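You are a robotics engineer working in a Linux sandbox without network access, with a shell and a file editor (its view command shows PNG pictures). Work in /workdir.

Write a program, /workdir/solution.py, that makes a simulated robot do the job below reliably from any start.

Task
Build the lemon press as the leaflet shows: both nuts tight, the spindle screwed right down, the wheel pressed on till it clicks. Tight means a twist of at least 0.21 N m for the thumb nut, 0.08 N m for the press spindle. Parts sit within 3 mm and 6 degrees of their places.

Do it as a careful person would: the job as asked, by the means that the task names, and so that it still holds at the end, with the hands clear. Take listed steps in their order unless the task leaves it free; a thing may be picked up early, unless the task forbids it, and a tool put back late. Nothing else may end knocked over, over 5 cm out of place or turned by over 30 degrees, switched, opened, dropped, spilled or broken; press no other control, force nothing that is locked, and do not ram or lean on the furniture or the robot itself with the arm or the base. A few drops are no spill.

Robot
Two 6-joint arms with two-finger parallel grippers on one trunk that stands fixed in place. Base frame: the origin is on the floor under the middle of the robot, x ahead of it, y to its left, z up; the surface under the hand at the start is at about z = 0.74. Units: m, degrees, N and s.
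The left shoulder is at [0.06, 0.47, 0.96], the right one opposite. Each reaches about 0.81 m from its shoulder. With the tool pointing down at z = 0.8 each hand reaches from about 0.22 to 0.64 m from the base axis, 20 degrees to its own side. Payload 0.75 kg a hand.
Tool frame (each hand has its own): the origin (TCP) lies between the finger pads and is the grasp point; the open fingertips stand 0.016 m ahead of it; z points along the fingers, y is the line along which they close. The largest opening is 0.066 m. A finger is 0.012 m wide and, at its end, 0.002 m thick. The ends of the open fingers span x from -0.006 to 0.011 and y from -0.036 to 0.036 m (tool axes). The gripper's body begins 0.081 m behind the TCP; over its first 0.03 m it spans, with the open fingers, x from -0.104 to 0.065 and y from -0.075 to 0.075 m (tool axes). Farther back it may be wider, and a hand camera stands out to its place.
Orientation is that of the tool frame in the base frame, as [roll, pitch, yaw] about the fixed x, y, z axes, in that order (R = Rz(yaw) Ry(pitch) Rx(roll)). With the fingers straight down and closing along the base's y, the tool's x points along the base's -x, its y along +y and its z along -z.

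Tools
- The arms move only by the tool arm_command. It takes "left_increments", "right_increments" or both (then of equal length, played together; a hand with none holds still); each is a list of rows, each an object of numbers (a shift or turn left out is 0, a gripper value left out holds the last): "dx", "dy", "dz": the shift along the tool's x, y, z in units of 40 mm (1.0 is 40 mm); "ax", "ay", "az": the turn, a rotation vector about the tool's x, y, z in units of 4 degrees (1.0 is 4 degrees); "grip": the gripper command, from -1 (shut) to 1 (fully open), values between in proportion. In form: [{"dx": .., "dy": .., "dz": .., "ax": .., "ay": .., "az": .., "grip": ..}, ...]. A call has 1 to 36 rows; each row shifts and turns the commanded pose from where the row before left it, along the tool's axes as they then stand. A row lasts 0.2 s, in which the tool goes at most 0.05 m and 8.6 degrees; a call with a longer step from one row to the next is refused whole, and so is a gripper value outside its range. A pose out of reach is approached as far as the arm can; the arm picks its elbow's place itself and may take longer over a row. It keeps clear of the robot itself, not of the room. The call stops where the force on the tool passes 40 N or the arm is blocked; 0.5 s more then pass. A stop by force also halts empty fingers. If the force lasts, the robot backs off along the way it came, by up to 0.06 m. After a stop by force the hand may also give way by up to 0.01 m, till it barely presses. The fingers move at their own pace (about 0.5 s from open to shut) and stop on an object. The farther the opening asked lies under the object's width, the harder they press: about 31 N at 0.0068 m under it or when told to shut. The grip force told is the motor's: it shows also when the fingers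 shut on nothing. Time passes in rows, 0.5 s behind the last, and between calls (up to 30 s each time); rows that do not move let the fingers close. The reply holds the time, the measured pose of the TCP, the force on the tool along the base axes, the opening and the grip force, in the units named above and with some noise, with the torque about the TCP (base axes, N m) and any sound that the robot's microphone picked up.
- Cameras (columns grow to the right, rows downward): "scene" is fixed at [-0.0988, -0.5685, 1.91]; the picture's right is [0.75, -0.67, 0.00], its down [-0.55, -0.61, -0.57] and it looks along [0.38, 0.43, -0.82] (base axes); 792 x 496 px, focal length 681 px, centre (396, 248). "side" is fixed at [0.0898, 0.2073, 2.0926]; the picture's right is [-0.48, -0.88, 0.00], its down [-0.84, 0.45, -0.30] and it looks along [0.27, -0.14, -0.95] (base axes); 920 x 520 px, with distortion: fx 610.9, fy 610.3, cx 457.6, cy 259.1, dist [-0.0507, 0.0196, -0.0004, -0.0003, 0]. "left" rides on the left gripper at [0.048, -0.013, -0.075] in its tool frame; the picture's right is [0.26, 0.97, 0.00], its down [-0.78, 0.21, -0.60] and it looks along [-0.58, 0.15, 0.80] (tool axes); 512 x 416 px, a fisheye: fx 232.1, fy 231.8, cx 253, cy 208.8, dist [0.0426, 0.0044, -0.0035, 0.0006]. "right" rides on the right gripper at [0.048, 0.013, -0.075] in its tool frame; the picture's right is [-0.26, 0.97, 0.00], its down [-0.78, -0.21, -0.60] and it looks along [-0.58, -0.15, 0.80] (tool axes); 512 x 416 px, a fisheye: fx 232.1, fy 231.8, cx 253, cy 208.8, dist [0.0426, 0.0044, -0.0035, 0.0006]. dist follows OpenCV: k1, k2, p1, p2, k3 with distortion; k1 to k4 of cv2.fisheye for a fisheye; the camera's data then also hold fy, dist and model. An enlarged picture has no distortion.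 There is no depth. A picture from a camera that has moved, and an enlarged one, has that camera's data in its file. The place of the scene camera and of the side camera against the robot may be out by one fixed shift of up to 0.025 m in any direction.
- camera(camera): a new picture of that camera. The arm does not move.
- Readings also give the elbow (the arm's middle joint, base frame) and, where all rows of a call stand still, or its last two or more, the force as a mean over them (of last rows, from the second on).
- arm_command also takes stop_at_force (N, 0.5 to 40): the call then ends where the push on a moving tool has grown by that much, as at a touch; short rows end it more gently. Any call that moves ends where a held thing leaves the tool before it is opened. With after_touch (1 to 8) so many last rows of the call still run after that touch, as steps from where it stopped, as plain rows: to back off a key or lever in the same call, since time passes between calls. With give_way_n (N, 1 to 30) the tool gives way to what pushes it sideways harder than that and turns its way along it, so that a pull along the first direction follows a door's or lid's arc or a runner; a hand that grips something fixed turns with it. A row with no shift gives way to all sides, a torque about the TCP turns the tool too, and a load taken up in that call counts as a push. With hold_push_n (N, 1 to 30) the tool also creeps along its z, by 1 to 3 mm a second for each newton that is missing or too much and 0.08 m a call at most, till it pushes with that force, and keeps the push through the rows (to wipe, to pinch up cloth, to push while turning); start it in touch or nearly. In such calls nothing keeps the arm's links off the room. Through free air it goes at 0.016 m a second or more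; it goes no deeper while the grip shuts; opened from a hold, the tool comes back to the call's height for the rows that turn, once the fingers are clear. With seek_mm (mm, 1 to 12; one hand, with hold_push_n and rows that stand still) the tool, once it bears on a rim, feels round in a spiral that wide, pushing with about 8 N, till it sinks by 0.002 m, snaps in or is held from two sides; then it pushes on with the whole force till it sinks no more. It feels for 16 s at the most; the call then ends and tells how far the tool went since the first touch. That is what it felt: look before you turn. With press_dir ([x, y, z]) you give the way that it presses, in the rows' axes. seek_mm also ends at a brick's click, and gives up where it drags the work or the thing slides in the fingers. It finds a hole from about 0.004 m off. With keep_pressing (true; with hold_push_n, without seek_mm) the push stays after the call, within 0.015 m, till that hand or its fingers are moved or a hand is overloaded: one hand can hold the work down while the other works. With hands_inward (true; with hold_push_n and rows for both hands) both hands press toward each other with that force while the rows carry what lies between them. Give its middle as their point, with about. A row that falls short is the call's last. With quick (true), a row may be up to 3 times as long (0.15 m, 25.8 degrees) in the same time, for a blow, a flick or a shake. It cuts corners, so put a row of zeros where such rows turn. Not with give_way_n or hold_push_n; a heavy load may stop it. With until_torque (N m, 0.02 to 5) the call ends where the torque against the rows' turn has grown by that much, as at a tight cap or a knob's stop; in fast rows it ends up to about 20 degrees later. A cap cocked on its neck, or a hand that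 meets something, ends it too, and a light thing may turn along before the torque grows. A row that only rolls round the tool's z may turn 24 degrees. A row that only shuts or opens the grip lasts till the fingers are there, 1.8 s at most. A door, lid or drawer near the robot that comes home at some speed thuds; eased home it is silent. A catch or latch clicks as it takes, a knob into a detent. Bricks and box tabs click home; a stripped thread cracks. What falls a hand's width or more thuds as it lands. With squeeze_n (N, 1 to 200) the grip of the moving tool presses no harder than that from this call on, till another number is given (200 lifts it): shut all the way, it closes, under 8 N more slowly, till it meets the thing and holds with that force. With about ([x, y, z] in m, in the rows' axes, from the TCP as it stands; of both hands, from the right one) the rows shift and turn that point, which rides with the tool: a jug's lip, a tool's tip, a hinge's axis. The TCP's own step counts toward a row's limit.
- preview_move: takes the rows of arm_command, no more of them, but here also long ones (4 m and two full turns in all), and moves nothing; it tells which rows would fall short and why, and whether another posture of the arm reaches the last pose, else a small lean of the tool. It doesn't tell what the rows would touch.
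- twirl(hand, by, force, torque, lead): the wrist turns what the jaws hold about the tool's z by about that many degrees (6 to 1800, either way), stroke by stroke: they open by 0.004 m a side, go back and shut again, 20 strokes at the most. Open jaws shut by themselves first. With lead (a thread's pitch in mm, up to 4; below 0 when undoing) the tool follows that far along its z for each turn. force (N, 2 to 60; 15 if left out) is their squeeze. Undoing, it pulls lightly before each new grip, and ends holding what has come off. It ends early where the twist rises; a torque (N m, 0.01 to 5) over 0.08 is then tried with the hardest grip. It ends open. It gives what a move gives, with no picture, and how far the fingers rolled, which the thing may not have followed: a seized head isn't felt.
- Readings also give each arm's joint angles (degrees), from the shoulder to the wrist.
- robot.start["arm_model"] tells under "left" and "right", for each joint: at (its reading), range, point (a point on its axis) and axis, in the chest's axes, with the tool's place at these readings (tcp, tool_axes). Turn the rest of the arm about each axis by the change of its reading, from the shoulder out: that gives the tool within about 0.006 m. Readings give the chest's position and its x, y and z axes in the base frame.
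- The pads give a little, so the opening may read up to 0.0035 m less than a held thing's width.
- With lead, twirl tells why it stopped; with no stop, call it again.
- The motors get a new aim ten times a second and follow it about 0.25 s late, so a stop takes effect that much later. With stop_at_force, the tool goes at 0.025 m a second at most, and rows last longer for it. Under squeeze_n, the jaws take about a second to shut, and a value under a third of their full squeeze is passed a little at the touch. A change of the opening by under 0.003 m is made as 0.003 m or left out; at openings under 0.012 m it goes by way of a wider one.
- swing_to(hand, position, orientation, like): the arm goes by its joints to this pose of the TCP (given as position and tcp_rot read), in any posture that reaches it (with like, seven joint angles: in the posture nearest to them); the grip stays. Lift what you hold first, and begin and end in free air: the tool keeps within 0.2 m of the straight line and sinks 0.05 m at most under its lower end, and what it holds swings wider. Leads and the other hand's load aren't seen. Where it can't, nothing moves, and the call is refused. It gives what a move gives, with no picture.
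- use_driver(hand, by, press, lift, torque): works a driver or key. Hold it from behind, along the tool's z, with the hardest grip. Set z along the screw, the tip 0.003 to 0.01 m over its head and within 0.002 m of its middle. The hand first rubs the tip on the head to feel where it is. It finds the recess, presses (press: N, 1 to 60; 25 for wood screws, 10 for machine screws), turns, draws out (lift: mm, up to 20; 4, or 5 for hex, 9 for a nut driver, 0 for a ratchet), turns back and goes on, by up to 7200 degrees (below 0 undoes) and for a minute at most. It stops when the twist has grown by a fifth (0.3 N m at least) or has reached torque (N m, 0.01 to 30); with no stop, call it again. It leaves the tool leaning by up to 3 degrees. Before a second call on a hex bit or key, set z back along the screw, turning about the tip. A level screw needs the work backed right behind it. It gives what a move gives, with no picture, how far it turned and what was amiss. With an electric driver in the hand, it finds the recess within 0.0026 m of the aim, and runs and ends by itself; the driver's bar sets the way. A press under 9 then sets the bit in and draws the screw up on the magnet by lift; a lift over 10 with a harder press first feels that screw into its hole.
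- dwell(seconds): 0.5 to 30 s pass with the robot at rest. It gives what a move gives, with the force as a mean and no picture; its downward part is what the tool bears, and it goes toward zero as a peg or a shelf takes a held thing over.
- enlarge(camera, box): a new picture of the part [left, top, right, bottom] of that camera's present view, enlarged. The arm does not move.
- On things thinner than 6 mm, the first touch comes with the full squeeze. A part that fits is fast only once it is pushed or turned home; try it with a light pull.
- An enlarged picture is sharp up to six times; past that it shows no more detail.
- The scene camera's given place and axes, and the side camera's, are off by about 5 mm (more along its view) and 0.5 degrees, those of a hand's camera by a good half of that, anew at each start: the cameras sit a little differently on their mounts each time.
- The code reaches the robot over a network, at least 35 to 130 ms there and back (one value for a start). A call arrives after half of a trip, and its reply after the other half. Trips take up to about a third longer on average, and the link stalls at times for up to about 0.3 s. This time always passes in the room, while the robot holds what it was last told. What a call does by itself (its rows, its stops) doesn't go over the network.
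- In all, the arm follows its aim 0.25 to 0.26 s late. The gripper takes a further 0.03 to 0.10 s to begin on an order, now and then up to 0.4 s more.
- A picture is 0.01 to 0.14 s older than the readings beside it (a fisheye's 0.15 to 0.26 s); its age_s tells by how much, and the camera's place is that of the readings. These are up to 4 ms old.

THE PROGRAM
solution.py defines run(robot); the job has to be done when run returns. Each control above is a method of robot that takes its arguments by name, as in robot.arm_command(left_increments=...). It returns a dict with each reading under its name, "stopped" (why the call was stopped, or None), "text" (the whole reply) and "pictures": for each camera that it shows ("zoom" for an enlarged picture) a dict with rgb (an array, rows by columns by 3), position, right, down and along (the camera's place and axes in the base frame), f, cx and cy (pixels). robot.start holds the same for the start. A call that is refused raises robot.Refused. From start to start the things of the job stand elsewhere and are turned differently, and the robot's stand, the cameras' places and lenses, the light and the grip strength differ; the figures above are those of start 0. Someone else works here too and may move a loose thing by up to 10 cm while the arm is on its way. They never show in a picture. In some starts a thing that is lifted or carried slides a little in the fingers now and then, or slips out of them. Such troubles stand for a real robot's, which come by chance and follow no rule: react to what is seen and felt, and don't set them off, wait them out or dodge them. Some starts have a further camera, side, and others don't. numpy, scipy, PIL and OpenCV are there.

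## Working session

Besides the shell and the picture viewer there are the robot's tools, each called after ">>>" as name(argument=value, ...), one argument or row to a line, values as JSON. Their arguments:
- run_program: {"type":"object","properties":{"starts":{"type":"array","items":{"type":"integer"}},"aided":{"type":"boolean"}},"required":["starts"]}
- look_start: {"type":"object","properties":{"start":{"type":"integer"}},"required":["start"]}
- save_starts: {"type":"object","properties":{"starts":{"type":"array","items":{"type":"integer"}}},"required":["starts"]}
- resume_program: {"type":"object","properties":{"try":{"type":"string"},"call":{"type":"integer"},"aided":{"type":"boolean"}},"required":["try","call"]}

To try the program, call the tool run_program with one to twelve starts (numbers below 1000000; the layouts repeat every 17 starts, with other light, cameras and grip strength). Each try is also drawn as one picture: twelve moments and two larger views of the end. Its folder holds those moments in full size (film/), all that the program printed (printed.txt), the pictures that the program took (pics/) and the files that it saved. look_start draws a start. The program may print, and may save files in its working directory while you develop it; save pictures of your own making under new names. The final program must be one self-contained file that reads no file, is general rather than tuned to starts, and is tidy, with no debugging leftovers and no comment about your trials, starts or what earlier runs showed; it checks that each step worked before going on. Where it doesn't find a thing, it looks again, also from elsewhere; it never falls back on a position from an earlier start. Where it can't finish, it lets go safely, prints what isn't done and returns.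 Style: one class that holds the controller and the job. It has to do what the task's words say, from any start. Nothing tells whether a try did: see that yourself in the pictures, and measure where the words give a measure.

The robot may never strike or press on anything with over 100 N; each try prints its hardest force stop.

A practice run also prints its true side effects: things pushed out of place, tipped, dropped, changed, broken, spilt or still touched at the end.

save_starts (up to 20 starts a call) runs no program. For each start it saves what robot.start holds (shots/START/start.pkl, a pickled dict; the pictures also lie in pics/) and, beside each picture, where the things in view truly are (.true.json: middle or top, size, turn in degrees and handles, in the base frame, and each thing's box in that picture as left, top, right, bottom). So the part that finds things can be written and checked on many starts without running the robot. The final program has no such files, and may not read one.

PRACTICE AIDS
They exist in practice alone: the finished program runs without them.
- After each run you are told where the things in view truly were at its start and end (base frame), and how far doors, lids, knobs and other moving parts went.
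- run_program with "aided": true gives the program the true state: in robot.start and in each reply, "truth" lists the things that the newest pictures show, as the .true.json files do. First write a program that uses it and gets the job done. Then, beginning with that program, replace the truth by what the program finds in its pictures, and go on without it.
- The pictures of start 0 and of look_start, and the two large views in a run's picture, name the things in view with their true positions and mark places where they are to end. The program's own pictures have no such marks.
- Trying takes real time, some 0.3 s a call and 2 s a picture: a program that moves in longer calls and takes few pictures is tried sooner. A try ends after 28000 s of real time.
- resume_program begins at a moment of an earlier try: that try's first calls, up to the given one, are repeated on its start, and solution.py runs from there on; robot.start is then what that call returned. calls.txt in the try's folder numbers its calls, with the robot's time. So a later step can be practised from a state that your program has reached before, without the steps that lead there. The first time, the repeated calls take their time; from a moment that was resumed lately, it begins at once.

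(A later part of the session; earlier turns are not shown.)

```bash
cd /workdir && cat src/70_job.py final.py
```

```text
    # ---------------------------------------------------------------------------------------------- searching

    def view_from(self, arm, pose):
        self.park(self.other(arm))
        self.travel(arm, pose, None if arm.held else WIDEST)
        return self.look(arm)

    def scan(self, stations):
        """Views of the table from those stations at which the hands have room."""
        poses = [(self.arms[side], shift(x, sign * y, z) @ turn("y", 180 - tilt) @ turn("z", sign * twist))
                 for side, sign in zip(BOTH, (-1, 1)) for x, y, z, tilt, twist in stations]
        return [self.view_from(arm, pose) for arm, pose in poses
                if self.room(arm, pose, WIDEST, self.obstacles(*self.arms.values()), arm.held) > 20]

    def survey(self):
        """Finds the parts and what else stands on the table, and calibrates the arms on them.
        A part that stays hidden is searched for again when its turn comes."""
        views, missing = [], [body for body in self.bodies if body.kind in RESTINGS and body.parent is None]
        for stations in STATIONS:
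            if missing:
                views += self.scan(stations)
                for view in views[::2]:
                    self.revisit(view)
                    for finger in view.camera.parent.fingers:
                        self.observe(view, finger)
                missing = [body for body in missing if not self.find(body, views, RESTINGS[body.kind][:1])]
        if self.is_missing(self.base):
            raise self.Trouble("the base cannot be found")
        self.map_clutter(views)

    def look_round(self, spot):
        """Views of a spot from up to three sides, by the hand that is nearer to it."""
        arm, views = min(self.arms.values(), key=lambda arm: length(spot - SHOULDER[arm.side]) + 150 * bool(arm.held)), []
        for twist in (0, 70, -70):
            poses = [leaning(arm.side, spot, tilt, twist) @ shift(z=-distance) for distance in (140, 210, 280) for tilt in range(0, 49, 12)]
            pose = next((pose for pose in poses if self.effort(arm, [pose]) < np.inf
                         and self.room(arm, pose, WIDEST, self.obstacles(arm), arm.held) > 25), None)
            if pose is not None:
                views.append(self.view_from(arm, pose))
        return views

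    def count_sightings(self, views, test, *arguments):
        count = 0
        for view in views:
            self.revisit(view)
            count += test(view, *arguments)
        self.revisit(self.latest)
        return count

    def search_near(self, body, spot, restings):
        """Looks for a body round a spot: where it is believed to be, in the places made for it, and on the table."""
        views = self.look_round(spot)
        if body.parent is None and self.count_sightings(views, self.sight, body) > 1:
            return True
        for parent, pose in body.places:
            if length(self.where(parent)[:3, 3] - spot) < 200:
                self.put(body, parent, pose, np.zeros(6))
                if not self.count_sightings(views, self.sight, self.root_of(parent)):
                    self.search(self.root_of(parent))
                if self.count_sightings(views, self.confirm, body, *SEAT_DOUBTS) > 1:
                    return True
        self.put(body, None, AWAY, np.zeros(6))
        body.rise = RISE
        return self.find(body, views, restings)

    def search(self, body):
        """Looks for a body near where it last was, then all over the table."""
        if not self.is_missing(body):
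            body.last_seen = self.where(body)
        restings = RESTINGS[body.kind]
        if body.last_seen is not None:
            restings = [(turn("z", yaw_of(body.last_seen @ invert(resting)) - period / 2) @ resting, period) for resting, period in restings]
            if self.search_near(body, body.last_seen[:3, 3] * [1, 1, 0] + (TABLE + 30) * UP, restings):
                return
        if not any(self.find(body, self.scan(stations), restings) for stations in STATIONS):
            raise self.Trouble(f"the {body.kind} cannot be found")
        skin = self.skin_of(body, body.pose)[0]
        own = cKDTree(skin[:, :2]).query(self.clutter[:, :2])[0] < 22
        if self.clutter[own, 2].max(initial=0) < skin[:, 2].max() + 60:
            self.clutter = self.clutter[~own]

    # ------------------------------------------------------------------------------------------------ the base

    def base_path(self, target, bend):
        """Poses of the base on its way to a target; the bend tells how late it moves sideways."""
        start = self.where(self.base)
        step = np.r_[target[:2, 3] - start[:2, 3], yaw_of(invert(start) @ target)]
        return [on_table(*np.r_[start[:2, 3], yaw_of(start)] + step * [share, share ** bend, share ** bend])
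                for share in np.linspace(0, 1, 25)]

    def awkwardness(self, pose, most_overhang=21):
        """How badly a base at this pose suits the arms: the left works upright all over the pan, the right at its rod."""
        left, right = (arm.parent.pose[:2, 3] for arm in self.arms.values())
        left, right, rod = length(np.array([pose[:2, 3] - left, pose[:2, 3] - right, (pose @ shift(ROD_OFFSET))[:2, 3] - right]))
        overhang = self.front - place_points(pose, self.base.shape.corners[:12])[:, 0].min()
        return (2 * max(0, left - 535) + 0.5 * max(0, right - 570) + 2 * max(0, overhang + 8) + 0.5 * abs(yaw_of(pose) + 90)
                + 20 * max(0, left - 565) + 10 * max(0, rod - 565) + 8 * max(0, overhang - most_overhang))

    def plan_base(self):
        """The way to the handiest place that the base can be drawn to without meeting anything but the nuts."""
        others = cKDTree(self.obstacles(self.base, *self.nuts, *self.arms.values())[:, :2])
        outline = self.base.shape.points[self.base.shape.points[:, 2] < 2]
        least = min(5, others.query(place_points(self.where(self.base), outline)[:, :2])[0].min() - 1)
        targets = [on_table(*pose) for pose in itertools.product(range(320, 460, 4), range(-40, 170, 4), range(-120, -59, 10))]
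        best, best_cost = None, np.inf
        for cost, target in sorted(((self.awkwardness(target, 13), target) for target in targets), key=lambda pair: pair[0]):
            if cost >= best_cost:
                break
            spare = others.query(place_points(target, outline)[:, :2])[0].min()
            cost += 2 * max(0, 25 - spare)
            if spare > 5 and cost < best_cost:
                for path in (self.base_path(target, bend) for bend in (1, 2.5, 0.5)):
                    if others.query(np.vstack([place_points(pose, outline)[:, :2] for pose in path]))[0].min() > least:
                        best, best_cost = path, cost
                        break
        if best is None:
            raise self.Trouble("there is no room for the base within reach")
        return best

    def rod_grasp(self, arm, path):
        """The grasp of the rod on an arm's side that serves all along the base's way."""
        points = self.obstacles(*self.arms.values(), self.base)
        own = self.skin_of(self.base, path[0])[0]
        grasps = [grasp for grasp in GRASPS["base"] if (grasp.pose[0, 3] > 0) == (arm.side == "right")]
        efforts = [self.effort(arm, self.pick_poses(path[0] @ grasp.pose, 0) + self.pick_poses(path[-1] @ grasp.pose, 0))
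                   + abs((path[0] @ grasp.pose)[0, 0]) for grasp in grasps]
        for k in np.argsort(efforts)[:np.isfinite(efforts).sum()]:
            pose, opening = path[0] @ grasps[k].pose, grasps[k].opening
            if (self.room(arm, pose, opening, own) > 4 and min(self.room(arm, at, opening, points) for at in self.pick_poses(pose, 0)) > 6
                    and self.room(arm, pose, opening, self.obstacles(arm, self.base)) > 25):
                return grasps[k]
        raise self.Trouble("the base's rods are out of reach")

    def draw_base_near(self):
        """Clears the nuts out of the way and draws the base by both rods to where the hands can work upright."""
        path = self.plan_base()
        if self.awkwardness(self.where(self.base)) < self.awkwardness(path[-1]) + 22:
            return
        swept = [place_points(pose, self.base.shape.skin[::20])[:, :2] for pose in path[::3] + [on_table(self.front + 95, 10, 90)]]
        self.nuts.sort(key=lambda nut: -self.where(nut)[1, 3])
        for nut, side in zip(self.nuts, BOTH):
            if min(length(points - self.where(nut)[:2, 3]).min() for points in swept) < 40:
                self.set_aside(nut, self.goal_for(nut, None, None, sides=[side]), swept)
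        arms = list(self.arms.values())
        self.park(*arms)
        try:
            for arm in arms:
                arm.grasp = self.rod_grasp(arm, path)
                self.close_in(arm, self.base, arm.grasp)
            grips = [invert(self.where(self.base)) @ self.where(arm) for arm in arms]
            path = [pose @ pose_of(share * twist_between(path[0], self.where(self.base))) for pose, share in zip(path, np.linspace(1, 0, len(path)))]
            self.play([(arm, self.aims_along(arm, [self.line(arm, pose @ grip, pose @ grip, 1)[0] for pose in path]))
                       for arm, grip in zip(arms, grips)])
            self.play([(arm, np.linspace(arm.aim, arm.aim + self.line(arm, path[-1] @ grip, path[-1] @ grip, 1)[0] - arm.joints, 4))
                       for arm, grip in zip(arms, grips)])
        finally:
            holding = [arm for arm in arms if 2 < arm.opening < 12]
            if len(holding) == 2:
                left, right = (place_points(self.where(arm), np.array([3, 0, 4.1])) for arm in arms)
                self.put(self.base, None, on_table(*(left + right)[:2] / 2, np.arctan2(*(right - left)[1::-1]) / RADIAN),
                         FLAT * [2, 2, 0, 0, 0, 1])
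            for arm in holding:
                self.play([(arm, [arm.joints + self.leads(arm, arm.joints).mean(axis=0)])])
                self.let_go(arm, arm.grasp.opening)
        for arm in arms:
            if not self.sight(self.look(arm), self.base):
                self.lost = self.base
                raise self.Trouble("the base is not where it was drawn to")
        if self.awkwardness(self.where(self.base)) > self.awkwardness(path[-1]) + 30:
            raise self.Trouble("the base has not come along")

    # ------------------------------------------------------------------------------------------------- the job

    def fit_pan(self):
        """The base is drawn near before the pan goes on, and again after it, as the pan may have been in its way."""
        self.persist(self.draw_base_near)
        self.persist(self.carry, self.pan, self.goal_for(self.pan, self.base, shift(z=PLATE_TOP), entry=8, marks=[self.base]))
        self.persist(self.draw_base_near)

    def fit_staves(self):
        for stave, angle in zip(self.staves, range(90, 450, 36)):
            seat = turn("z", angle) @ shift(POCKET_RADIUS, 0, PAN_FLOOR) @ turn("z", 90)
            self.persist(self.carry, stave, self.goal_for(stave, self.pan, seat, entry=BOSS_TOP - PAN_FLOOR, marks=[self.base, self.pan],
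                                                          play=[0.4, 0.4, 0.1, 0.5, 0.5, 1.5]))

    def fit_hoop(self):
        seat = shift(z=PAN_FLOOR + STAVE_LENGTH + 3 - HOOP_HEIGHT)
        self.persist(self.carry, self.hoop, self.goal_for(self.hoop, self.pan, seat, entry=12, drop=5, marks=[self.base, self.pan],
                                                          play=[0.7, 0.7, 0.2, 0.2, 0.2, 0]))

    def fit_ram(self):
        self.persist(self.carry, self.ram, self.goal_for(self.ram, self.pan, shift(z=BOSS_TOP), entry=54, slack=2.8,
                                                         marks=[self.base, self.pan, self.hoop], play=[0.8, 0.8, 0.2, 0.1, 0.1, 0]))

    def fit_tubes(self):
        for tube, x in zip(self.tubes, (-ROD_OFFSET, ROD_OFFSET)):
            self.persist(self.carry, tube, self.goal_for(tube, self.base, shift(x, 0, PLATE_TOP), entry=ROD_TOP - PLATE_TOP,
                                                         marks=[self.base, self.pan]))

    def fit_beam(self):
        height = PLATE_TOP + TUBE_LENGTH
        self.persist(self.carry, self.beam, self.goal_for(self.beam, self.base, shift(z=height), entry=ROD_TOP - height,
                                                          marks=[self.base, self.pan, *self.tubes], play=[0.3, 0.3, 0.2, 0.2, 0.1, 0.2]))

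    def fit_nuts(self):
        height = PLATE_TOP + TUBE_LENGTH + BEAM_HEIGHT
        for nut, x, side in zip(self.nuts, (-ROD_OFFSET, ROD_OFFSET), BOTH):
            goal = self.goal_for(nut, self.base, shift(x, 0, height), entry=ROD_TOP - height, lead_in=4.5, thread=8.7,
                                 uses=["twirl"], sides=[side], marks=[self.base, self.beam], finish=self.start_thread,
                                 pitch=1.25, torque=0.21, grip=HARD_GRIP)
            self.persist(self.carry, nut, goal)
            self.persist(self.screw_home, nut, goal)

    def offer(self, arm, goal, seat):
        """The load stays where it is, for the other hand to take."""

    def bring_spindle(self, goal):
        """The spindle lies on its side, so the right hand takes it by the thread and offers its collar to the left.
        If it sits askew in the left hand, that hands it back first."""
        left, meeting = self.arms["left"], shift(self.where(self.base)[0, 3], 0, TABLE + 205) @ turn("x", -45)
        if not self.seated(self.spindle, goal) and (left.held is not self.spindle or self.is_askew(left)):
            for side in BOTH if left.held is self.spindle else ["right"]:
                self.carry(self.spindle, self.goal_for(self.spindle, None, meeting, uses=["offer"], sides=[side], finish=self.offer))
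        self.carry(self.spindle, goal)

    def fit_spindle(self):
        height = PLATE_TOP + BOSS_TOP + RAM_HEIGHT + THREAD_LENGTH
        goal = self.goal_for(self.spindle, self.base, shift(z=height), entry=PLATE_TOP + TUBE_LENGTH + BEAM_HEIGHT + THREAD_LENGTH - height,
                             thread=10.0, uses=["twirl"], sides=["left"], marks=[self.base, self.beam], finish=self.start_thread,
                             pitch=2.0, torque=0.08, grip=LIGHT_GRIP)
        self.persist(self.bring_spindle, goal)
        self.persist(self.screw_home, self.spindle, goal)

    def press_on(self, arm, goal, seat):
        """Sets the load on its peg and presses ever harder until it clicks."""
        body = arm.held
        self.enter(arm, goal, seat)
        self.lower(arm, self.above(arm, goal, seat, 2))
        try:
            for force in (8, 13, *range(17, 40, 3)):
                if goal.loose:
                    self.push(arm, self.where(body)[:3, 3], force)
                    goal.loose = not self.has_clicked()
        except self.Trouble:
            goal.loose = not self.has_clicked()
        self.push(arm, self.where(body)[:3, 3], 0)
        if goal.loose:
            raise self.Trouble(f"the {body.kind} does not click")
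        self.release(arm, goal, seat)
        self.check_seat(arm, body, goal)

    def has_clicked(self):
        return "snap" in self.latest.heard or "click" in self.latest.heard

    def fit_wheel(self):
        self.persist(self.carry, self.wheel, self.goal_for(self.wheel, self.spindle, shift(z=COLLAR_HEIGHT), entry=STUB_TOP - COLLAR_HEIGHT,
                                                           loose=True, marks=[self.base, self.beam, self.spindle], finish=self.press_on))

    def stand_down(self):
        """Puts down what the hands still hold and takes them clear."""
        for arm in self.arms.values():
            try:
                if arm.held and arm.opening > 0.2:
                    self.put_down(arm)
                elif arm.opening < 12:
                    self.let_go(arm, 30)
                arm.held = None
                self.park(arm)
            except self.Trouble as trouble:
                print(f"The {arm.side} hand is not clear: {trouble}.")

    def build(self):
        """Goes through the leaflet's steps and tells what is not done, should one of them fail."""
        steps = [("finding the parts", self.survey), ("the pan", self.fit_pan), ("the staves", self.fit_staves),
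                 ("the hoop", self.fit_hoop), ("the ram", self.fit_ram), ("the tubes", self.fit_tubes), ("the beam", self.fit_beam),
                 ("the nuts", self.fit_nuts), ("the spindle", self.fit_spindle), ("the wheel", self.fit_wheel)]
        try:
            while steps:
                steps[0][1]()
                del steps[0]
            print("The press is built.")
        except self.Trouble as trouble:
            print(f"Stopped because {trouble}. Not done: {', '.join(name for name, _ in steps)}.")
        self.stand_down()
def run(robot):
    PressBuilder(robot).build()
```

```bash
cd /workdir && cat src/30_belief.py src/40_vision.py
```

```text
# ---------------------------------------------------------------------------------------------- the controller

CAMERA_MOUNT = {"left": pose_of([48.2, -12.8, -74.7, -31.15, -24.0, 72.45]),
                "right": pose_of([48.2, 12.8, -74.7, -25.7, -33.35, 100.8])}
OFFSET_SPREAD = np.array([1.8, 0.8, 0.8, 4.0, 2.5, 2.5])
PLAY = np.array([0.06, 0.08, 0.08, 0.1, 0.12, 0.12])
JOINT_SCATTER = np.array([0.06, 0.14, 0.15, 0.06, 0.09, 0.08])
STIFFNESS = np.array([4.0, 4.5, 4.4, 0.9, 3.0, 0.18])
FLAT = np.array([1, 1, 0, 0, 0, 1])
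SLIPS = [0.5, 0.1, 0.5, 0.6, 0.8, 0.4], [1.5, 0.3, 1.5, 1.8, 2.4, 1.2], [4, 0.3, 8, 1.5, 4, 1], [3, 0.5, 3, 4, 12, 3]
SEAT_DOUBTS = [0.7, 0.7, 2, 1.5, 1.5, 1], [3, 3, 6, 5, 5, 5]
BOTH = ("left", "right")
AWAY = shift(z=-5000)
PLATFORM = np.array([(x, y, z) for y in range(-620, 621, 10) for x, z in ((185, 800), (185, 820), (185, 840), (160, 840), (130, 840))], float)
STAND_OFF, RISE, HOVER, RELEASE, STROKE = 40.0, 20.0, 22.0, 5.0, 290.0
LIGHT_GRIP, HARD_GRIP = 13, 200
PECKS = [(0, 0), (0, 0), (1.2, 0), (-0.6, 1), (-0.6, -1), (-2, 0), (1, 1.7), (1, -1.7)]
# Rounds of places (x, y, z, tilt, twist) from which the right hand looks at its half of the table; the left mirrors them.
STATIONS = [[(375, -370, 1000, 0, 0), (455, -420, 945, -12, 0), (455, -335, 945, 0, -60), (385, -225, 950, -15, -30),
             (450, -220, 945, 24, 0), (345, -90, 980, 0, 0), (480, -80, 945, 15, 90)],
            [(400, -500, 950, 10, 0), (470, -300, 950, 28, 0), (420, -280, 940, 0, 30), (310, -400, 960, -4, 0),
             (385, -170, 940, -15, 0), (455, -115, 940, 0, -60)]]


class PressBuilder:
    class Trouble(Exception):
        """A step did not work out."""

    def __init__(self, robot):
        self.robot = robot
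        self.covariance = np.zeros((0, 0))
        self.bodies = []
        self.clutter = PLATFORM
        self.shapes = {"base": base_shape(), "pan": pan_shape(), "rack": rack_shape(), "stave": stave_shape(),
                       "hoop": hoop_shape(), "ram": ram_shape(), "stand": stand_shape(), "tube": tube_shape(),
                       "beam": beam_shape(), "nut": nut_shape(), "spindle": spindle_shape(), "wheel": wheel_shape()}
        self.arms = {side: self.add_arm(side) for side in BOTH}
        (self.base, self.rack, self.pan, self.stand, self.beam, self.wheel, self.hoop, self.ram, self.spindle, *self.nuts) = (
            self.add_body(kind, None, AWAY, np.zeros(6)) for kind in "base rack pan stand beam wheel hoop ram spindle nut nut".split())
        self.staves = [self.add_body("stave", self.rack, slot, [0.6, 0.6, 0.2, 0.3, 0.3, 2]) for slot in RACK_SLOTS]
        self.tubes = [self.add_body("tube", self.stand, slot, [0.6, 0.6, 0.4, 0.3, 0.3, 0]) for slot in STAND_SLOTS]
        self.lost = None
        self.note(robot.start)

    # ------------------------------------------------------------------------------------------------- belief

    def add_states(self, spread):
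        first, count = len(self.covariance), len(spread)
        self.covariance = np.pad(self.covariance, (0, count))
        self.covariance[first:, first:] = np.diag(np.square(spread))
        return slice(first, first + count)

    def add_body(self, kind, parent, pose, spread, shape=None):
        """Adds a thing whose pose is given against its parent: another body, an arm, or None for the room."""
        body = Record(kind=kind, shape=shape or self.shapes.get(kind), parent=parent, pose=pose, rise=RISE, last_seen=None,
                      places=[(parent, pose)] if kind in ("stave", "tube") else [], states=self.add_states(spread))
        self.bodies.append(body)
        return body

    def add_arm(self, side):
        """An arm's foot and camera sit a little off, and its joints differ from their readings by offsets and play."""
        arm = Record(kind="arm", side=side, errors=np.zeros(12), joints=np.zeros(6), opening=WIDEST, held=None,
                     grasp=None, view=None, parked=False,
                     aim=None, aim_known=False, heading=np.zeros(6), trim=np.zeros((2, 6)), table_colour=None,
                     states=self.add_states(np.r_[OFFSET_SPREAD, PLAY]))
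        arm.parent = self.add_body("foot", None, shift(*SHOULDER[side]), [4, 4, 3, 0.4, 0.4, 0])
        arm.camera = self.add_body("camera", arm, CAMERA_MOUNT[side], [2.5, 2.5, 2.5, 0.6, 0.6, 0.6])
        arm.palm = self.add_body("palm", arm, np.eye(4), np.zeros(6), palm_shape(-1 if side == "left" else 1))
        arm.fingers = [self.add_body("finger", arm, np.eye(4), np.zeros(6), finger_shape(sign)) for sign in (-1, 1)]
        return arm

    @staticmethod
    def misplacement(arm):
        """The motion that takes an arm from where it is meant to stand to where it stands."""
        return arm.parent.pose @ shift(*-SHOULDER[arm.side])

    def pose_for(self, arm, joints):
        """Where the tool truly is when the joints read so."""
        return self.misplacement(arm) @ tool_pose(arm.side, joints + arm.errors[:6] + arm.errors[6:])

    def joints_for(self, arm, pose):
        """What the joints read when the tool truly is there; None if it is out of reach."""
        joints = solve_joints(arm.side, invert(self.misplacement(arm)) @ pose)
        return None if joints is None else joints - arm.errors[:6] - arm.errors[6:]

    def where(self, body):
        """The believed pose in the base frame; for an arm that of its tool."""
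        if body is None:
            return np.eye(4)
        return self.pose_for(body, body.joints) if body.kind == "arm" else self.where(body.parent) @ body.pose

    def is_missing(self, body):
        return self.where(body)[2, 3] < 0

    def sensitivity(self, body):
        """The body's twist in the base frame for a unit of each state."""
        matrix = np.zeros((6, len(self.covariance)))
        while body is not None:
            if body.kind == "arm":
                twists = joint_twists(body.side, body.joints + body.errors[:6])
                matrix[:, body.states] = np.tile(adjoint(self.misplacement(body)) @ twists, 2)
            else:
                matrix[:, body.states] = adjoint(self.where(body))
            body = body.parent
        return matrix

    def relative_sensitivity(self, body, other):
        """The same for the body's motion against another, in the body's own axes."""
        return adjoint(invert(self.where(body))) @ (self.sensitivity(body) - self.sensitivity(other))

    def correct(self, change):
        for arm in self.arms.values():
            arm.errors = arm.errors + change[arm.states]
        for body in self.bodies:
            if change[body.states].any():
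                body.pose = body.pose @ pose_of(change[body.states])

    def put(self, body, parent, pose, spread, kept=np.zeros(6)):
        """Gives a body a new parent and pose. Kept and spread, both in the parent's axes, tell which of its
        former errors stay with it and how large the new ones are."""
        axes = np.kron(np.eye(2), pose[:3, :3])
        former = self.relative_sensitivity(body, parent)
        change = np.eye(len(self.covariance))
        change[body.states] = axes.T @ np.diag(kept) @ axes @ former
        self.covariance = change @ self.covariance @ change.T
        body.parent, body.pose = parent, pose
        self.loosen(body, spread)

    def loosen(self, body, spread):
        """Adds doubt about a body's pose, in its parent's axes; a load turns about the fingertips."""
        pivot = shift(3, 0, 8) if body.parent is not None and body.parent.kind == "arm" else shift(*body.pose[:3, 3])
        axes = adjoint(invert(body.pose) @ pivot)
        axes[5] *= body.kind not in ROUND
        self.covariance[body.states, body.states] += axes @ np.diag(np.square(spread)) @ axes.T

    def note(self, reply):
        """Takes over the readings of a reply."""
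        self.latest = Record(stances=[], heard=str(reply.get("heard", "")))
        for side, arm in self.arms.items():
            pose = shift(*np.multiply(reply[side + "_position"], 1000))
            pose[:3, :3] = Rotation.from_euler("xyz", reply[side + "_tcp_rot"], degrees=True).as_matrix()
            joints = solve_joints(side, pose)
            if joints is None:
                joints = np.delete(reply[side + "_joint angles"], 2)
            if arm.aim is None or reply.get("stopped"):
                arm.aim, arm.aim_known = joints, False
            arm.opening, arm.grip_force = reply[side + "_grip_width"] * 1000, reply[side + "_grip_force"]
            self.latest.stances.append((joints, arm.opening))
        self.revisit(self.latest)
        return reply

    def set_joints(self, arm, joints):
        """What is known of the joints' play fades as they move."""
        kept = np.full(6, np.exp(-np.abs(joints - arm.joints).max() / 15))
        play = np.arange(6, 12) + arm.states.start
        arm.joints = joints
        arm.errors[6:] *= kept
        self.covariance[play] *= kept[:, None]
        self.covariance[:, play] *= kept
        self.covariance[play, play] += (1 - kept ** 2) * PLAY ** 2

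    # ------------------------------------------------------------------------------------------------- vision

    def make_view(self, picture, camera):
        image = cv2.GaussianBlur(picture["rgb"].astype(np.float32), (0, 0), 0.7)
        return Record(picture=picture, camera=camera, image=image, slopes={}, colours={}, stances=self.latest.stances)

    def revisit(self, moment):
        """Poses the arms, in the belief, as they stood at a view or a reply."""
        for arm, (joints, opening) in zip(self.arms.values(), moment.stances):
            self.set_joints(arm, joints)
            for sign, finger in zip((-1, 1), arm.fingers):
                finger.pose = shift(y=sign * opening / 2)

    @staticmethod
    def project(picture, points):
        """Pixels for points given in the camera's axes."""
        flat = points[..., :2]
        if picture.get("model") == "fisheye":
            angle = np.arctan2(length(flat), points[..., 2])
            flat = unit(flat) * (angle * np.polyval([*picture["dist"][::-1], 1], angle ** 2))[..., None]
        else:
            flat = flat / np.maximum(points[..., 2:], 1e-6)
        return flat * [picture["f"], picture.get("fy", picture["f"])] + [picture["cx"], picture["cy"]]

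    @staticmethod
    def in_frame(picture, pixels):
        height, width = picture["rgb"].shape[:2]
        inside = np.all((pixels > 4) & (pixels < [width - 5, height - 5]), axis=-1)
        if picture.get("model") == "fisheye":
            inside &= length(pixels - [picture["cx"], picture["cy"]]) < 0.49 * width
        return inside

    @staticmethod
    def blocked(planes, points, eye, margin):
        """Which points cannot be seen from the eye, for solids that are grown by the margin."""
        normals, size = planes[..., :3].reshape(-1, 3).T, (len(points), *planes.shape[:2])
        room = (margin - planes[..., 3].ravel() - points @ normals).reshape(size)
        rate = ((eye - points) @ normals).reshape(size)
        cross = room / np.where(rate == 0, 1e-9, rate)
        return np.any(np.where(rate < 0, cross, 0).max(axis=2) < np.where(rate >= 0, cross, 1).min(axis=2), axis=1)

    def screens(self, camera, body):
        """The shapes that may stand between a camera and a body, as (shape, pose, margin)."""
        eye, middle = self.where(camera)[:3, 3], place_points(self.where(body), body.shape.middle)
        found = []
        for other in self.bodies:
            if other.shape is None or other is body or (other.kind == "palm" and other.parent is camera.parent):
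                continue
            pose = self.where(other)
            centre = place_points(pose, other.shape.middle)
            share = np.clip((centre - eye) @ (middle - eye) / length(middle - eye) ** 2, 0, 1)
            if length(eye + share * (middle - eye) - centre) < other.shape.radius + share * body.shape.radius:
                found.append((other.shape, pose, 1.0 if other.kind in ("finger", "palm") else -0.3))
        return found

    def visible(self, view, shape, pose, points, screens):
        """Which points of a shape show in the view, with the shape at a pose in the camera's axes."""
        seen = self.in_frame(view.picture, self.project(view.picture, place_points(pose, points)))
        camera = self.where(view.camera)
        for other, other_pose, margin in [(shape, camera @ pose, -0.35)] + screens:
            to_other = invert(other_pose) @ camera
            seen[seen] = ~self.blocked(other.planes, place_points(to_other @ pose, points[seen]), to_other[:3, 3], margin)
        return seen

    def edges(self, view, shape, pose, screens):
        """The points and tangents of the shape's edges and outlines that show in the view."""
        eye = invert(pose)[:3, 3]
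        across = np.cross(shape.tangents, eye - shape.points)
        sine = np.clip(shape.radii / (length(across)[:, None] + 1e-9), -1, 1)
        points = shape.points + shape.radii * (np.sqrt(1 - sine ** 2) * unit(across) + sine * np.cross(unit(across), shape.tangents))
        keep = length(np.cross(unit(points - eye), shape.tangents)) > 0.15
        keep[keep] = self.visible(view, shape, pose, points[keep], screens)
        return points[keep], shape.tangents[keep]

    def pixel_flow(self, view, pose, points):
        """The points' pixels, and how these move for a unit of each twist of the shape."""
        pixels = self.project(view.picture, place_points(pose, points))
        moved = [self.project(view.picture, place_points(pose @ pose_of(step), points)) for step in 0.01 * np.eye(6)]
        return pixels, (np.stack(moved, axis=2) - pixels[..., None]) / 0.01

    def pixel_normals(self, view, pose, points, tangents):
        along = unit(self.project(view.picture, place_points(pose, points + 0.02 * tangents))
                     - self.project(view.picture, place_points(pose, points)))
        return along[:, ::-1] * [-1, 1]

    @staticmethod
    def slopes(view, blur):
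        """The strength of the picture's edges across eight directions, less what all directions share, in hundredths."""
        if blur not in view.slopes:
            image = np.log(cv2.GaussianBlur(view.image, (0, 0), 0.6 * blur) + 25)
            across, down = cv2.Sobel(image, -1, 1, 0) / 8, cv2.Sobel(image, -1, 0, 1) / 8
            maps = np.stack([length(across * float(np.cos(a)) + down * float(np.sin(a))) for a in np.arange(8) * np.pi / 8])
            maps = maps / (maps.max(axis=0) + 0.06 / blur)
            view.slopes[blur] = np.rint(100 * (maps - maps.mean(axis=0))).astype(np.int8)
        return view.slopes[blur]

    def search_edges(self, view, pose, points, tangents, root):
        """Searches the likely poses (pose + root @ offset) on ever finer grids for the best overlap of edges."""
        pick = np.linspace(0, len(points) - 1, min(len(points), 160)).astype(int)
        points, tangents = points[pick], tangents[pick]
        height, width = view.image.shape[:2]
        offset, reach = np.zeros(6), None
        while True:
            here = pose @ pose_of(root @ offset)
            pixels, flow = self.pixel_flow(view, here, points)
            normals = self.pixel_normals(view, here, points, tangents)
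            if reach is None:
                _, spread, axes = np.linalg.svd((flow @ root).reshape(-1, 6) / np.sqrt(len(points)), full_matrices=False)
                reach = 3 * spread
            if reach.max() < 4:
                return offset
            step = next(s for s in (2, 3, 4, 6, 8, 12, 16, 24, 32, 64) if np.prod(2 * (reach // s) + 1) < 30000 or s == 64)
            ticks = [np.arange(-(r // step), r // step + 1) * step / max(s, 1e-9) for r, s in zip(reach, spread)]
            trials = np.stack(np.meshgrid(*ticks), axis=-1).reshape(-1, 6) @ axes
            direction = np.round(np.arctan2(normals[:, 1], normals[:, 0]) * 8 / np.pi).astype(int) % 8
            scores = []
            for batch in np.array_split(trials, len(trials) // 1000 + 1):
                moved = (batch @ (flow @ root).reshape(-1, 6).T + pixels.ravel() + 0.5).astype(np.int32)
                rows, columns = moved[:, 1::2].clip(0, height - 1), moved[:, ::2].clip(0, width - 1)
                scores.append(self.slopes(view, step)[direction, rows, columns].mean(axis=1))
            offset = offset + trials[np.argmax(np.concatenate(scores) - 0.4 * np.sum((offset + trials) ** 2, axis=1))]
            reach = np.minimum(reach, 1.5 * step if step > 2 else 0)

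    @staticmethod
    def match_edges(view, pixels, normals, spread):
        """For each point, the distance along its normal to the likeliest edge, and that edge's strength."""
        reach = int(2 * spread) + 2
        ticks = np.arange(-reach - 1, reach + 2)
        profile = 0
        for aside in (-1.5, 0, 1.5):
            at = (pixels + aside * normals[:, ::-1] * [1, -1])[:, None] + ticks[:, None] * normals[:, None]
            profile += cv2.remap(view.image, at.astype(np.float32), None, cv2.INTER_LINEAR, borderMode=cv2.BORDER_REPLICATE)
        slope = length((profile[:, 2:] - profile[:, :-2]) / (profile.mean(axis=1, keepdims=True) + 75)) / 2
        before, here, after = slope[:, :-2], slope[:, 1:-1], slope[:, 2:]
        score = ((here >= before) & (here > after)) * np.minimum(here, 0.2) * np.exp(-0.5 * (ticks[2:-2] / spread) ** 2)
        rows, best = np.arange(len(pixels)), score.argmax(axis=1)
        before, here, after = before[rows, best], here[rows, best], after[rows, best]
        fraction = np.clip(0.5 * (before - after) / np.minimum(before - 2 * here + after, -1e-9), -0.5, 0.5)
        return ticks[2:-2][best] + fraction, np.clip((here - 0.012) / 0.04, 0, 1) * (score[rows, best] > 0)

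    def fit(self, view, body):
        """Fits a body's edges to a view, within what the belief allows; None if too little of it shows."""
        start = invert(self.where(view.camera)) @ self.where(body)
        screens = self.screens(view.camera, body)
        points, tangents = self.edges(view, body.shape, start, screens)
        if len(points) < 15:
            return None
        matrix = self.relative_sensitivity(body, view.camera)
        matrix[5] *= body.kind not in ROUND
        floor = np.square(np.r_[[0.12] * 3, [0.15 / body.shape.radius / RADIAN] * 3])
        root = np.linalg.cholesky(matrix @ self.covariance @ matrix.T + np.diag(floor))
        offset = self.search_edges(view, start, points, tangents, root)
        for spread in (3.0, 2.0, 1.5, 1.2):
            pose = start @ pose_of(root @ offset)
            if spread > 1.8:
                points, tangents = self.edges(view, body.shape, pose, screens)
                if len(points) < 15:
                    return None
            pixels, flow = self.pixel_flow(view, pose, points)
            normals = self.pixel_normals(view, pose, points, tangents)
            distance, strength = self.match_edges(view, pixels, normals, spread)
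            flow = np.einsum("ni,nij->nj", normals, flow)
            noise = np.hypot(0.35, 0.25 * length(flow[:, :3]))
            flow, step = flow @ root, np.zeros(6)
            for tolerance in np.geomspace(spread, 0.5 * spread, 4):
                miss = (distance - flow @ step) / np.maximum(tolerance, 1.5 * noise)
                weight = strength / (1 + miss ** 2) ** 2 / noise ** 2 * min(0.4, 60 / len(points))
                information = flow.T @ (flow * weight[:, None]) + np.eye(6)
                step = np.linalg.solve(information, flow.T @ (weight * distance) - offset)
            offset = offset + step
        agreeing = (np.abs(distance - flow @ step) < 2 * noise) & (strength > 0.1)
        lit = self.colour_map(view, "dark")[tuple(np.int32(pixels[:, ::-1] + 0.5).clip(0, np.subtract(view.image.shape[:2], 1)).T)] < 0.5
        return Record(pose=start @ pose_of(root @ offset), offset=offset, information=information,
                      gain=np.linalg.solve(root, matrix @ self.covariance).T,
                      share=agreeing.sum() / max(np.sum(agreeing | lit), 0.6 * len(points)))

    def observe(self, view, body):
        """Updates the belief from a body's edges in a view. Gives the share of them that it saw, or 0 for too few."""
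        for _ in range(3):
            fit = self.fit(view, body)
            if fit is None or fit.share < 0.4 or length(fit.offset) > 7:
                return 0.0
            before = self.where(view.camera), self.where(body)
            self.correct(fit.gain @ fit.offset)
            if np.abs(twist_between(invert(before[0]) @ before[1], fit.pose)).max() < 4:
                break
        self.covariance -= fit.gain @ (np.eye(6) - np.linalg.inv(fit.information)) @ fit.gain.T
        return fit.share
```

```bash
cd /workdir && cat src/45_find.py drops.py; cat cfg.py; cat dev1.py
```

```text
    # ------------------------------------------------------------------------------------------------ finding

    @staticmethod
    def colour_map(view, colour):
        """How likely each pixel has a colour. Dark pixels, those of the robot, tell nothing."""
        if not view.colours:
            image = np.log(view.image + 8)
            features = np.dstack([image[..., 0] - image[..., 1], image[..., 2] - image[..., 1], image[..., 1]])
            arm = view.camera.parent
            lit = features[image[..., 1] > 4]
            if arm.table_colour is None:
                blueness = lit[:, 1] - np.abs(lit[:, 0] + 0.15)
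                arm.table_colour = np.median(lit[blueness > np.percentile(blueness, 85)], axis=0)
            alike = lit[length((lit - arm.table_colour) / [0.06, 0.06, 0.8]) < 1]
            if len(alike) > 8000:
                arm.table_colour = np.median(alike, axis=0)
            features -= arm.table_colour
            match = {name: sum(np.exp(-0.5 * np.sum(np.square((features - mean) / spread), axis=2))
                               for mean, spread in np.float32(looks)) for name, looks in COLOURS.items()}
            shares = {name: value / (value + 0.06 + (name != "table") * match["table"]) for name, value in match.items()}
            shares["dark"] = np.clip((arm.table_colour[2] - 1.0 - image.max(axis=2)) / 0.25, 0, 1)
            view.colours = {name: np.uint8(255 * share + 0.5) for name, share in shares.items()}
        return view.colours[colour] / np.float32(255)

    def members(self, body):
        """The body and all that it carries."""
        return [body] + [member for other in self.bodies if other.parent is body for member in self.members(other)]

    def skin_of(self, body, pose):
        """Points, normals and colours of the skin of a body and all that it carries, with the body at a pose."""
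        move = pose @ invert(self.where(body))
        parts = [(member.shape, move @ self.where(member)) for member in self.members(body)]
        return (np.vstack([place_points(at, shape.skin) for shape, at in parts]),
                np.vstack([shape.normals @ at[:3, :3].T for shape, at in parts]),
                np.concatenate([shape.colours for shape, _ in parts]))

    def template(self, body, resting):
        """Some points of a resting body and of the table around it, as (point, colour, weight)."""
        points, normals, colours = self.skin_of(body, resting)
        picks = np.flatnonzero(normals[:, 2] > -0.3)
        picks = picks[spread_out(points[picks] * [1, 1, 0.5], 70)]
        plan = np.zeros((160, 160), np.uint8)
        plan[tuple(np.round(points[:, :2].T / 2).astype(int) + 80)] = 1
        distance = cv2.distanceTransform(1 - cv2.morphologyEx(plan, cv2.MORPH_CLOSE, np.ones((3, 3))), cv2.DIST_L2, 5)
        halo = at_height(2.0 * (np.argwhere(np.abs(distance - 3.2) < 0.5) - 80), 0)
        halo = halo[spread_out(halo, 50)]
        return ([(points[k], colours[k], 1 / len(picks)) for k in picks]
                + [(point, "table", 1 / len(halo)) for point in halo])

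    def colour_fit(self, view, colour, palette=(), covered=0):
        """How well a colour fits each pixel that no other thing covers, and what a pixel counts that cannot be seen.
        As a thing hides parts of itself, the other colours of its palette fit nearly as well."""
        dark, unseen = self.colour_map(view, "dark"), 0.55 if colour == "table" else 0.25
        fits = np.max([self.colour_map(view, colour)] + [0.8 * self.colour_map(view, other) for other in palette
                                                         if "table" not in (colour, other)], axis=0)
        return np.maximum(fits * (1 - covered) * (1 - dark), unseen * np.maximum(dark, covered)), unseen

    def layer(self, view, grid, fits, unseen):
        """The fit of a colour at each point of a grid in the room."""
        pixels = self.project(view.picture, place_points(invert(self.where(view.camera)), grid)).astype(np.float32)
        return cv2.remap(fits, pixels, None, cv2.INTER_LINEAR, borderValue=unseen)

    def candidates(self, view, body, resting, period):
        """The poses of a resting body at which its colours fit a view best, as (score, pose, view)."""
        self.revisit(view)
        camera, cell, found = self.where(view.camera), 3.0, []
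        height = camera[2, 3] - TABLE
        centre = camera[:2, 3] + 0.6 * height * camera[:2, 2]
        size, pad = 2 * int((60 + 0.7 * height) / cell) + 1, int((length(body.shape.corners).max() + 25) / cell)
        ticks = (np.arange(size + 2 * pad) - size // 2 - pad) * cell
        grid = np.stack(np.meshgrid(centre[0] + ticks, centre[1] + ticks, [TABLE], indexing="ij"), axis=-1)[:, :, 0]
        table = cv2.morphologyEx(np.uint8(self.layer(view, grid, *self.colour_fit(view, "table")) > 0.6), cv2.MORPH_OPEN, np.ones((5, 5)))
        if table.any():
            cv2.fillConvexPoly(table, cv2.convexHull(cv2.findNonZero(table)), 1)
        on_top = cv2.distanceTransform(table, cv2.DIST_L2, 3)[pad:-pad, pad:-pad] * cell > 0.5 * body.shape.half[:2].min()
        covered = self.silhouette(view, [other for other in self.bodies if other.kind in RESTINGS and self.root_of(other) is not body])
        points, colours, weights = zip(*self.template(body, resting))
        keys = [(colour, 5 * round(point[2] / 5)) for point, colour in zip(points, colours)]
        fits = {colour: self.colour_fit(view, colour, set(colours), covered) for colour in set(colours)}
        layers = {(colour, z): self.layer(view, grid + z * UP, *fits[colour]) for colour, z in set(keys)}
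        for yaw in np.linspace(0, period, 4 * int(period * RADIAN * body.shape.radius / 28) or 1, endpoint=False):
            within, around = np.zeros((2, size, size), np.float32)
            cells = np.round(turned(np.array(points)[:, :2], yaw) / cell).astype(int) + pad
            for (i, j), key, weight in zip(cells, keys, weights):
                total = around if key[0] == "table" else within
                total += weight * layers[key][i:i + size, j:j + size]
            score = np.sqrt(within * around)
            for i, j in np.argwhere(on_top & (score > 0.52) & (score == cv2.dilate(score, np.ones((9, 9))))):
                found.append((score[i, j], on_table(*grid[i + pad, j + pad, :2], yaw) @ resting, view))
        return found

    def silhouette(self, view, bodies):
        """The pixels of a view that these bodies cover."""
        covered, to_camera = np.zeros(view.image.shape[:2], np.uint8), invert(self.where(view.camera))
        for body in bodies:
            pose = to_camera @ self.where(body)
            for corners in (place_points(pose, corners) for corners, _ in body.shape.solids if length(pose[:3, 3]) < 1000):
                if unit(corners)[:, 2].min() > -0.2:
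                    cv2.fillConvexPoly(covered, cv2.convexHull(np.int32(self.project(view.picture, corners) + 0.5)), 1)
        return covered

    def resemblance(self, view, bodies):
        """How much of a body shows in a view, how far that has its colours, and how far its outline ends them.
        Colours that cannot be made out count as a poor match."""
        to_camera = invert(self.where(view.camera))
        colours = {name: self.colour_map(view, name) for name in {"dark", "table"}.union(*(body.shape.colours for body in bodies))}
        outline = self.silhouette(view, bodies)
        shown, matching = [], []
        for member in bodies:
            shape, pose = member.shape, to_camera @ self.where(member)
            facing = np.sum(unit(invert(pose)[:3, 3] - shape.skin) * shape.normals, axis=1) > 0.25
            picks = np.flatnonzero(facing)[::max(1, facing.sum() // 150)]
            own = [screen for screen in self.screens(view.camera, member) if screen[2] < 0]
            pixels = self.project(view.picture, place_points(pose, shape.skin[picks]))
            column, row = np.int32(pixels + 0.5).clip(0, np.subtract(outline.shape[::-1], 1)).T
            lit = self.in_frame(view.picture, pixels) & (colours["dark"][row, column] < 0.5)
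            seen = lit & self.visible(view, shape, pose, shape.skin[picks], own)
            shown += list(lit)
            matching += [(colours[name][r, c], 0.4 if name == "steel" else 1.0)
                         for name, r, c in zip(shape.colours[picks][seen], row[seen], column[seen])]
        distance = cv2.distanceTransform(1 - outline, cv2.DIST_L2, 3)
        halo = (distance > 2) & (distance < 5) & (colours["dark"] < 0.5)
        if len(matching) < 10 or halo.sum() < 10:
            return 0.0, 0.27, 0.0
        fits, weights = np.transpose(matching)
        return np.mean(shown), np.average(fits, weights=weights), colours["table"][halo].mean()

    def remember(self):
        """A function that takes the belief back to what it is now."""
        covariance, errors = self.covariance.copy(), [(arm.joints, arm.errors.copy()) for arm in self.arms.values()]
        places = [(body.parent, body.pose) for body in self.bodies]

        def recall():
            self.covariance = covariance.copy()
            for arm, (joints, values) in zip(self.arms.values(), errors):
                arm.joints, arm.errors = joints, values.copy()
            for body, place in zip(self.bodies, places):
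                body.parent, body.pose = place
        return recall

    def evidence(self, view, body):
        """Updates the belief from a view that may show the body. Positive if it does, negative if it should and does not."""
        self.revisit(view)
        distance = length(self.where(body)[:3, 3] - self.where(view.camera)[:3, 3])
        if distance > 450 + body.shape.radius:
            return 0.0
        shown, *at_first = self.resemblance(view, self.members(body))
        if shown < 0.5:
            return 0.0
        recall = self.remember()
        share = self.observe(view, body)
        shown, matching, outline = self.resemblance(view, self.members(body))
        score = min(share + matching + outline - 1.9, 4 * (matching - 0.5))
        if score <= 0 or not share:
            recall()
            score = np.clip(sum(at_first) - 1.55, -0.3, 0)
        return score * shown ** 2 * 350 / max(distance, 200)

    def guesses(self, body, views, resting, period):
        """The likeliest distinct poses of a body that rests in one way, as (score, pose, view)."""
        others = cKDTree(self.obstacles(body, *self.arms.values())[len(self.clutter):])
        ranked = sorted((guess for view in views for guess in self.candidates(view, body, resting, period)), key=lambda guess: -guess[0])
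        recall, found = self.remember(), []
        for score, pose, view in ranked:
            if len(found) == 40 or score < ranked[0][0] - 0.22:
                break
            moves = [length(place_points(pose - other[1], body.shape.corners)) for other in found]
            if (all(move.max() > 12 + 0.3 * body.shape.radius for move in moves) and sum(move.min() < 25 for move in moves) < 3
                    and np.mean(others.query(place_points(pose, body.shape.skin[::9]))[0] < 8) < 0.25):
                self.revisit(view)
                body.parent, body.pose = None, pose
                found.append((2 * score + sum(self.resemblance(view, self.members(body))[1:]), pose, view))
        recall()
        return sorted(found, key=lambda guess: -guess[0])[:10]

    def find(self, body, views, restings):
        """Searches views for a body that rests on the table. True if it was found; the belief then holds it."""
        guesses = [guess for resting in restings for guess in self.guesses(body, views, *resting)]
        recall = best = self.remember()
        best_score = 0.15
        for _, pose, first in guesses:
            self.revisit(first)
            self.put(body, first.camera, invert(self.where(first.camera)) @ pose, np.zeros(6))
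            self.put(body, None, pose, FLAT * [6, 6, 0, 0, 0, 220 / body.shape.radius], kept=FLAT)
            score = self.evidence(first, body)
            if score > -0.15:
                score += sum(self.evidence(view, body) for view in views if view is not first)
            if score > best_score:
                best, best_score = self.remember(), score
            recall()
        best()
        if best is not recall and body is self.pan:
            self.find_spout(views)
        self.revisit(self.latest)
        return best is not recall

    def find_spout(self, views):
        """The pan looks much the same from all four sides; its spout tells which way it stands."""
        spout, scores = self.pan.shape.skin[self.pan.shape.skin[:, 1] < -75], np.zeros(4)
        quarters = [self.pan.pose @ turn("z", angle) for angle in range(0, 360, 90)]
        for view in views:
            self.revisit(view)
            grid = np.array([place_points(pose, spout) for pose in quarters])
            scores += self.layer(view, grid, *self.colour_fit(view, "cream")).mean(axis=1)
        self.put(self.pan, None, quarters[scores.argmax()], FLAT * 0.5, kept=FLAT)

# dev only: opens the fingers in mid-carry, to practise recovery
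import zlib
_travel=PressBuilder.travel; _get=Spy.__getattr__; PLAN={}
def spy_get(s,name):
    f=_get(s,name)
    if name!='arm_command' or not s.__dict__.get('inject'): return f
    def g(**k):
        side,row,opening=s.inject; s.inject=None; rows=[dict(r) for r in k[side+'_increments']]
        row=min(row,len(rows)-1); rows=(rows+[{'dx':0.}]*3)[:row+3]
        rows[row]['grip']=min(1,2*opening/WIDEST-1); rows[row+2]['grip']=-1.; log('INJECT row',row,'of',len(k[side+'_increments']))
        r=f(**{side+'_increments':rows}); r['stopped']='injected drop'; s.rec[-1]['stopped']=r['stopped']; return r
    return g
Spy.__getattr__=spy_get
def travel(s,arm,goal,opening=None):
    if not PLAN:
        rng=PLAN['rng']=np.random.default_rng(zlib.crc32(str(s.robot.start['left_force']+s.robot.start['right_position']).encode()))
        for kind in rng.choice(DROP_KINDS,DROPS,replace=False): PLAN[str(kind)]=[int(rng.integers(dict(stave=10,tube=2,spindle=2).get(kind,1)))]
        PLAN['nut']=[int(rng.integers(2)),int(rng.integers(3,5))]; log('DROPS',PLAN); PLAN['n']={}
    if arm.held and getattr(arm,'fresh',0):
        arm.fresh=0; kind=arm.held.kind; n=PLAN['n'][kind]=PLAN['n'].get(kind,-1)+1
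        if n in PLAN.get(kind,()):
            rng=PLAN['rng']; s.renew_aim(arm); s.robot.inject=(arm.side,int(rng.integers(2,6) if rng.random()<.7 else rng.integers(2,16)),arm.opening+9); log('DROP',kind)
    return _travel(s,arm,goal,opening)
PressBuilder.travel=travel
_pick=PressBuilder.pick
def pick(s,arm,*a): _pick(s,arm,*a); arm.fresh=1
PressBuilder.pick=pick
DROP_KINDS=['pan','stave','hoop','ram','tube','beam','spindle','wheel']; DROPS=4
RESUME=None
STEPS='survey fit_pan fit_staves fit_hoop fit_ram fit_tubes fit_beam fit_nuts fit_spindle fit_wheel stand_down'.split()
import functools,io
def P(T): return np.round(np.r_[T[:3,3],Rotation.from_matrix(T[:3,:3]).as_euler('ZYX',True)],1)
def brief(x):
    if isinstance(x,Record):
        if hasattr(x,'side'): return x.side[0].upper()
        if hasattr(x,'kind'): return x.kind
        if hasattr(x,'cost') and hasattr(x,'arm'): return f'<{x.arm.side} cost {x.cost:.2f} tilt {angle_between(x.pick[:3,2],-UP):.0f}/{angle_between(x.put[:3,2],-UP):.0f} {x.grasp.use}>'
        return '.'
    if isinstance(x,np.ndarray): return str(P(x)) if x.shape==(4,4) else str(x.round(1)) if x.size<7 else '#'
    if isinstance(x,(float,np.floating)): return f'{x:.2f}'
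    if isinstance(x,(list,tuple)): return '('+','.join(map(brief,x))+')' if len(x)<5 else '#'
    return str(x)[:40]
DEPTH=[0]
def traced(name,extra=None,head=False,quiet=False):
    f=getattr(PressBuilder,name)
    def g(s,*a,**k):
        if head: log(' '*DEPTH[0]+f'[{len(s.robot.rec)-1} t{s.robot.t:.0f}]>',name,*map(brief,a))
        DEPTH[0]+=head; t0=time.process_time(); pre=extra(s,a,None) if extra else None
        try: r=f(s,*a,**k)
        except PressBuilder.Trouble as e:
            if not getattr(e,'told',0): log(' '*DEPTH[0]+'TROUBLE',name,e); e.told=1
            raise
        finally: DEPTH[0]-=head
        dt=time.process_time()-t0
        if not head and not(quiet and r is None): log(' '*DEPTH[0]+f'[{len(s.robot.rec)-1}]',name,*[brief(x) for x in a if isinstance(x,Record) and hasattr(x,'kind')],'->',brief(r) if not isinstance(r,dict) else '',extra(s,a,pre) if extra else '',f'cpu{dt:.1f}' if dt>.6 else '')
        return r
    setattr(PressBuilder,name,g)
def x_conf(s,a,pre):
    if pre is None: s.obs=[]; return invert(s.where(a[0].camera))@s.where(a[1])@shift(*a[1].shape.middle)
    T=invert(s.where(a[0].camera))@s.where(a[1])@shift(*a[1].shape.middle); return f'{twist_between(pre,T).round(1)} {s.obs}'
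def x_move(s,a,pre): return 1 if pre is None else f'miss {(s.where(a[0])-a[1])[:3,3].round(1)} calls {len(s.robot.rec)-s.n0}' if 1 else 0
def x_move(s,a,pre):
    if pre is None: return len(s.robot.rec)
    return f'miss {(s.where(a[0])-a[1])[:3,3].round(1)} n{len(s.robot.rec)-pre}'
_obs,_res=PressBuilder.observe,PressBuilder.resemblance
def obs(s,v,b): r=_obs(s,v,b); s.__dict__.setdefault('obs',[]).append(round(float(r),2)); return r
def res(s,v,b): r=_res(s,v,b); s.__dict__.setdefault('obs',[]).append([round(float(x),2) for x in r]); return r
PressBuilder.observe,PressBuilder.resemblance=obs,res
for n in 'put_down look_round pick put_in set_aside search recover survey draw_base_near check_seat line_up close_in'.split()+[n for n in 'start_thread screw_home press_on offer hand_over'.split() if hasattr(PressBuilder,n)]: traced(n,head=True)
traced('confirm',x_conf); traced('settle',x_move); traced('lower',x_move); traced('travel',x_move); traced('plan',quiet=True); traced('stroke',lambda s,a,p:1 if p is None else f'wound {s.wound(a[0]):.0f}'); traced('take_thread',lambda s,a,p:1 if p is None else f'z {a[1].pose[2,3]:.1f} tcp {(invert(s.where(a[1]))@s.where(a[0]))[:3,3].round(1)}'); traced('find',lambda s,a,p: 1 if p is None else P(s.where(a[0])))
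def x_push(s,a,p):
    if p is None: return 1
    r=s.robot.rec[-1]; arm=a[0]
    return f"F {r[arm.side+'_force']} T {r[arm.side+'_ft_torque']} lead {(arm.aim-arm.joints).round(2)} tcp {P(s.where(arm))} load {P(invert(s.where(s.base))@s.where(arm.held)) if arm.held else ''} "+' | '.join(l for l in r['text'].splitlines() if not l.startswith(('left','right','chest','time')))
traced('push',x_push); traced('set_grip',lambda s,a,p: 1 if p is None else f'open {a[0].opening:.1f} f {a[0].grip_force}'); traced('plan_base',lambda s,a,p:1)
_look=PressBuilder.look
def look(s,arm):
    v=_look(s,arm); s.robot.rec[-1]['belief']=[(b.kind,s.where(b)) for b in s.bodies]; return v
PressBuilder.look=look
def state(b):
    r=b.robot; b.robot=None
    for a in b.arms.values():
        if getattr(a,'view',None): a.view.slopes={}; a.view.colours={}
    d=pickle.dumps({k:v for k,v in b.__dict__.items()}); b.robot=r; return d
def run(robot):
    spy=Spy(robot); b=PressBuilder(spy); t0=time.time(); steps=STEPS
    if RESUME:
        fresh=b.bodies; b.__dict__.update(pickle.load(open(RESUME,'rb'))); b.robot=spy; b.note(robot.start)
        for x,y in zip(b.bodies,fresh): x.shape=y.shape
    try:
        for name in steps:
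            spy.tag=name if isinstance(name,str) else 'x'; log('=====',name,len(spy.rec)-1,'t',spy.t,'real',round(time.time()-t0),'cpu',round(time.process_time()))
            if name=='draw_base_near': b.persist(b.draw_base_near)
            elif isinstance(name,str): getattr(b,name)()
            else: name(b)
            open(f'after_{spy.tag}_{len(spy.rec)-1}.pkl','wb').write(state(b))
        print('DONE')
    except Exception as e: log(traceback.format_exc()); print('EXC',spy.tag,repr(e))
    spy.save(); print('real',round(time.time()-t0),'robot',spy.t)
```

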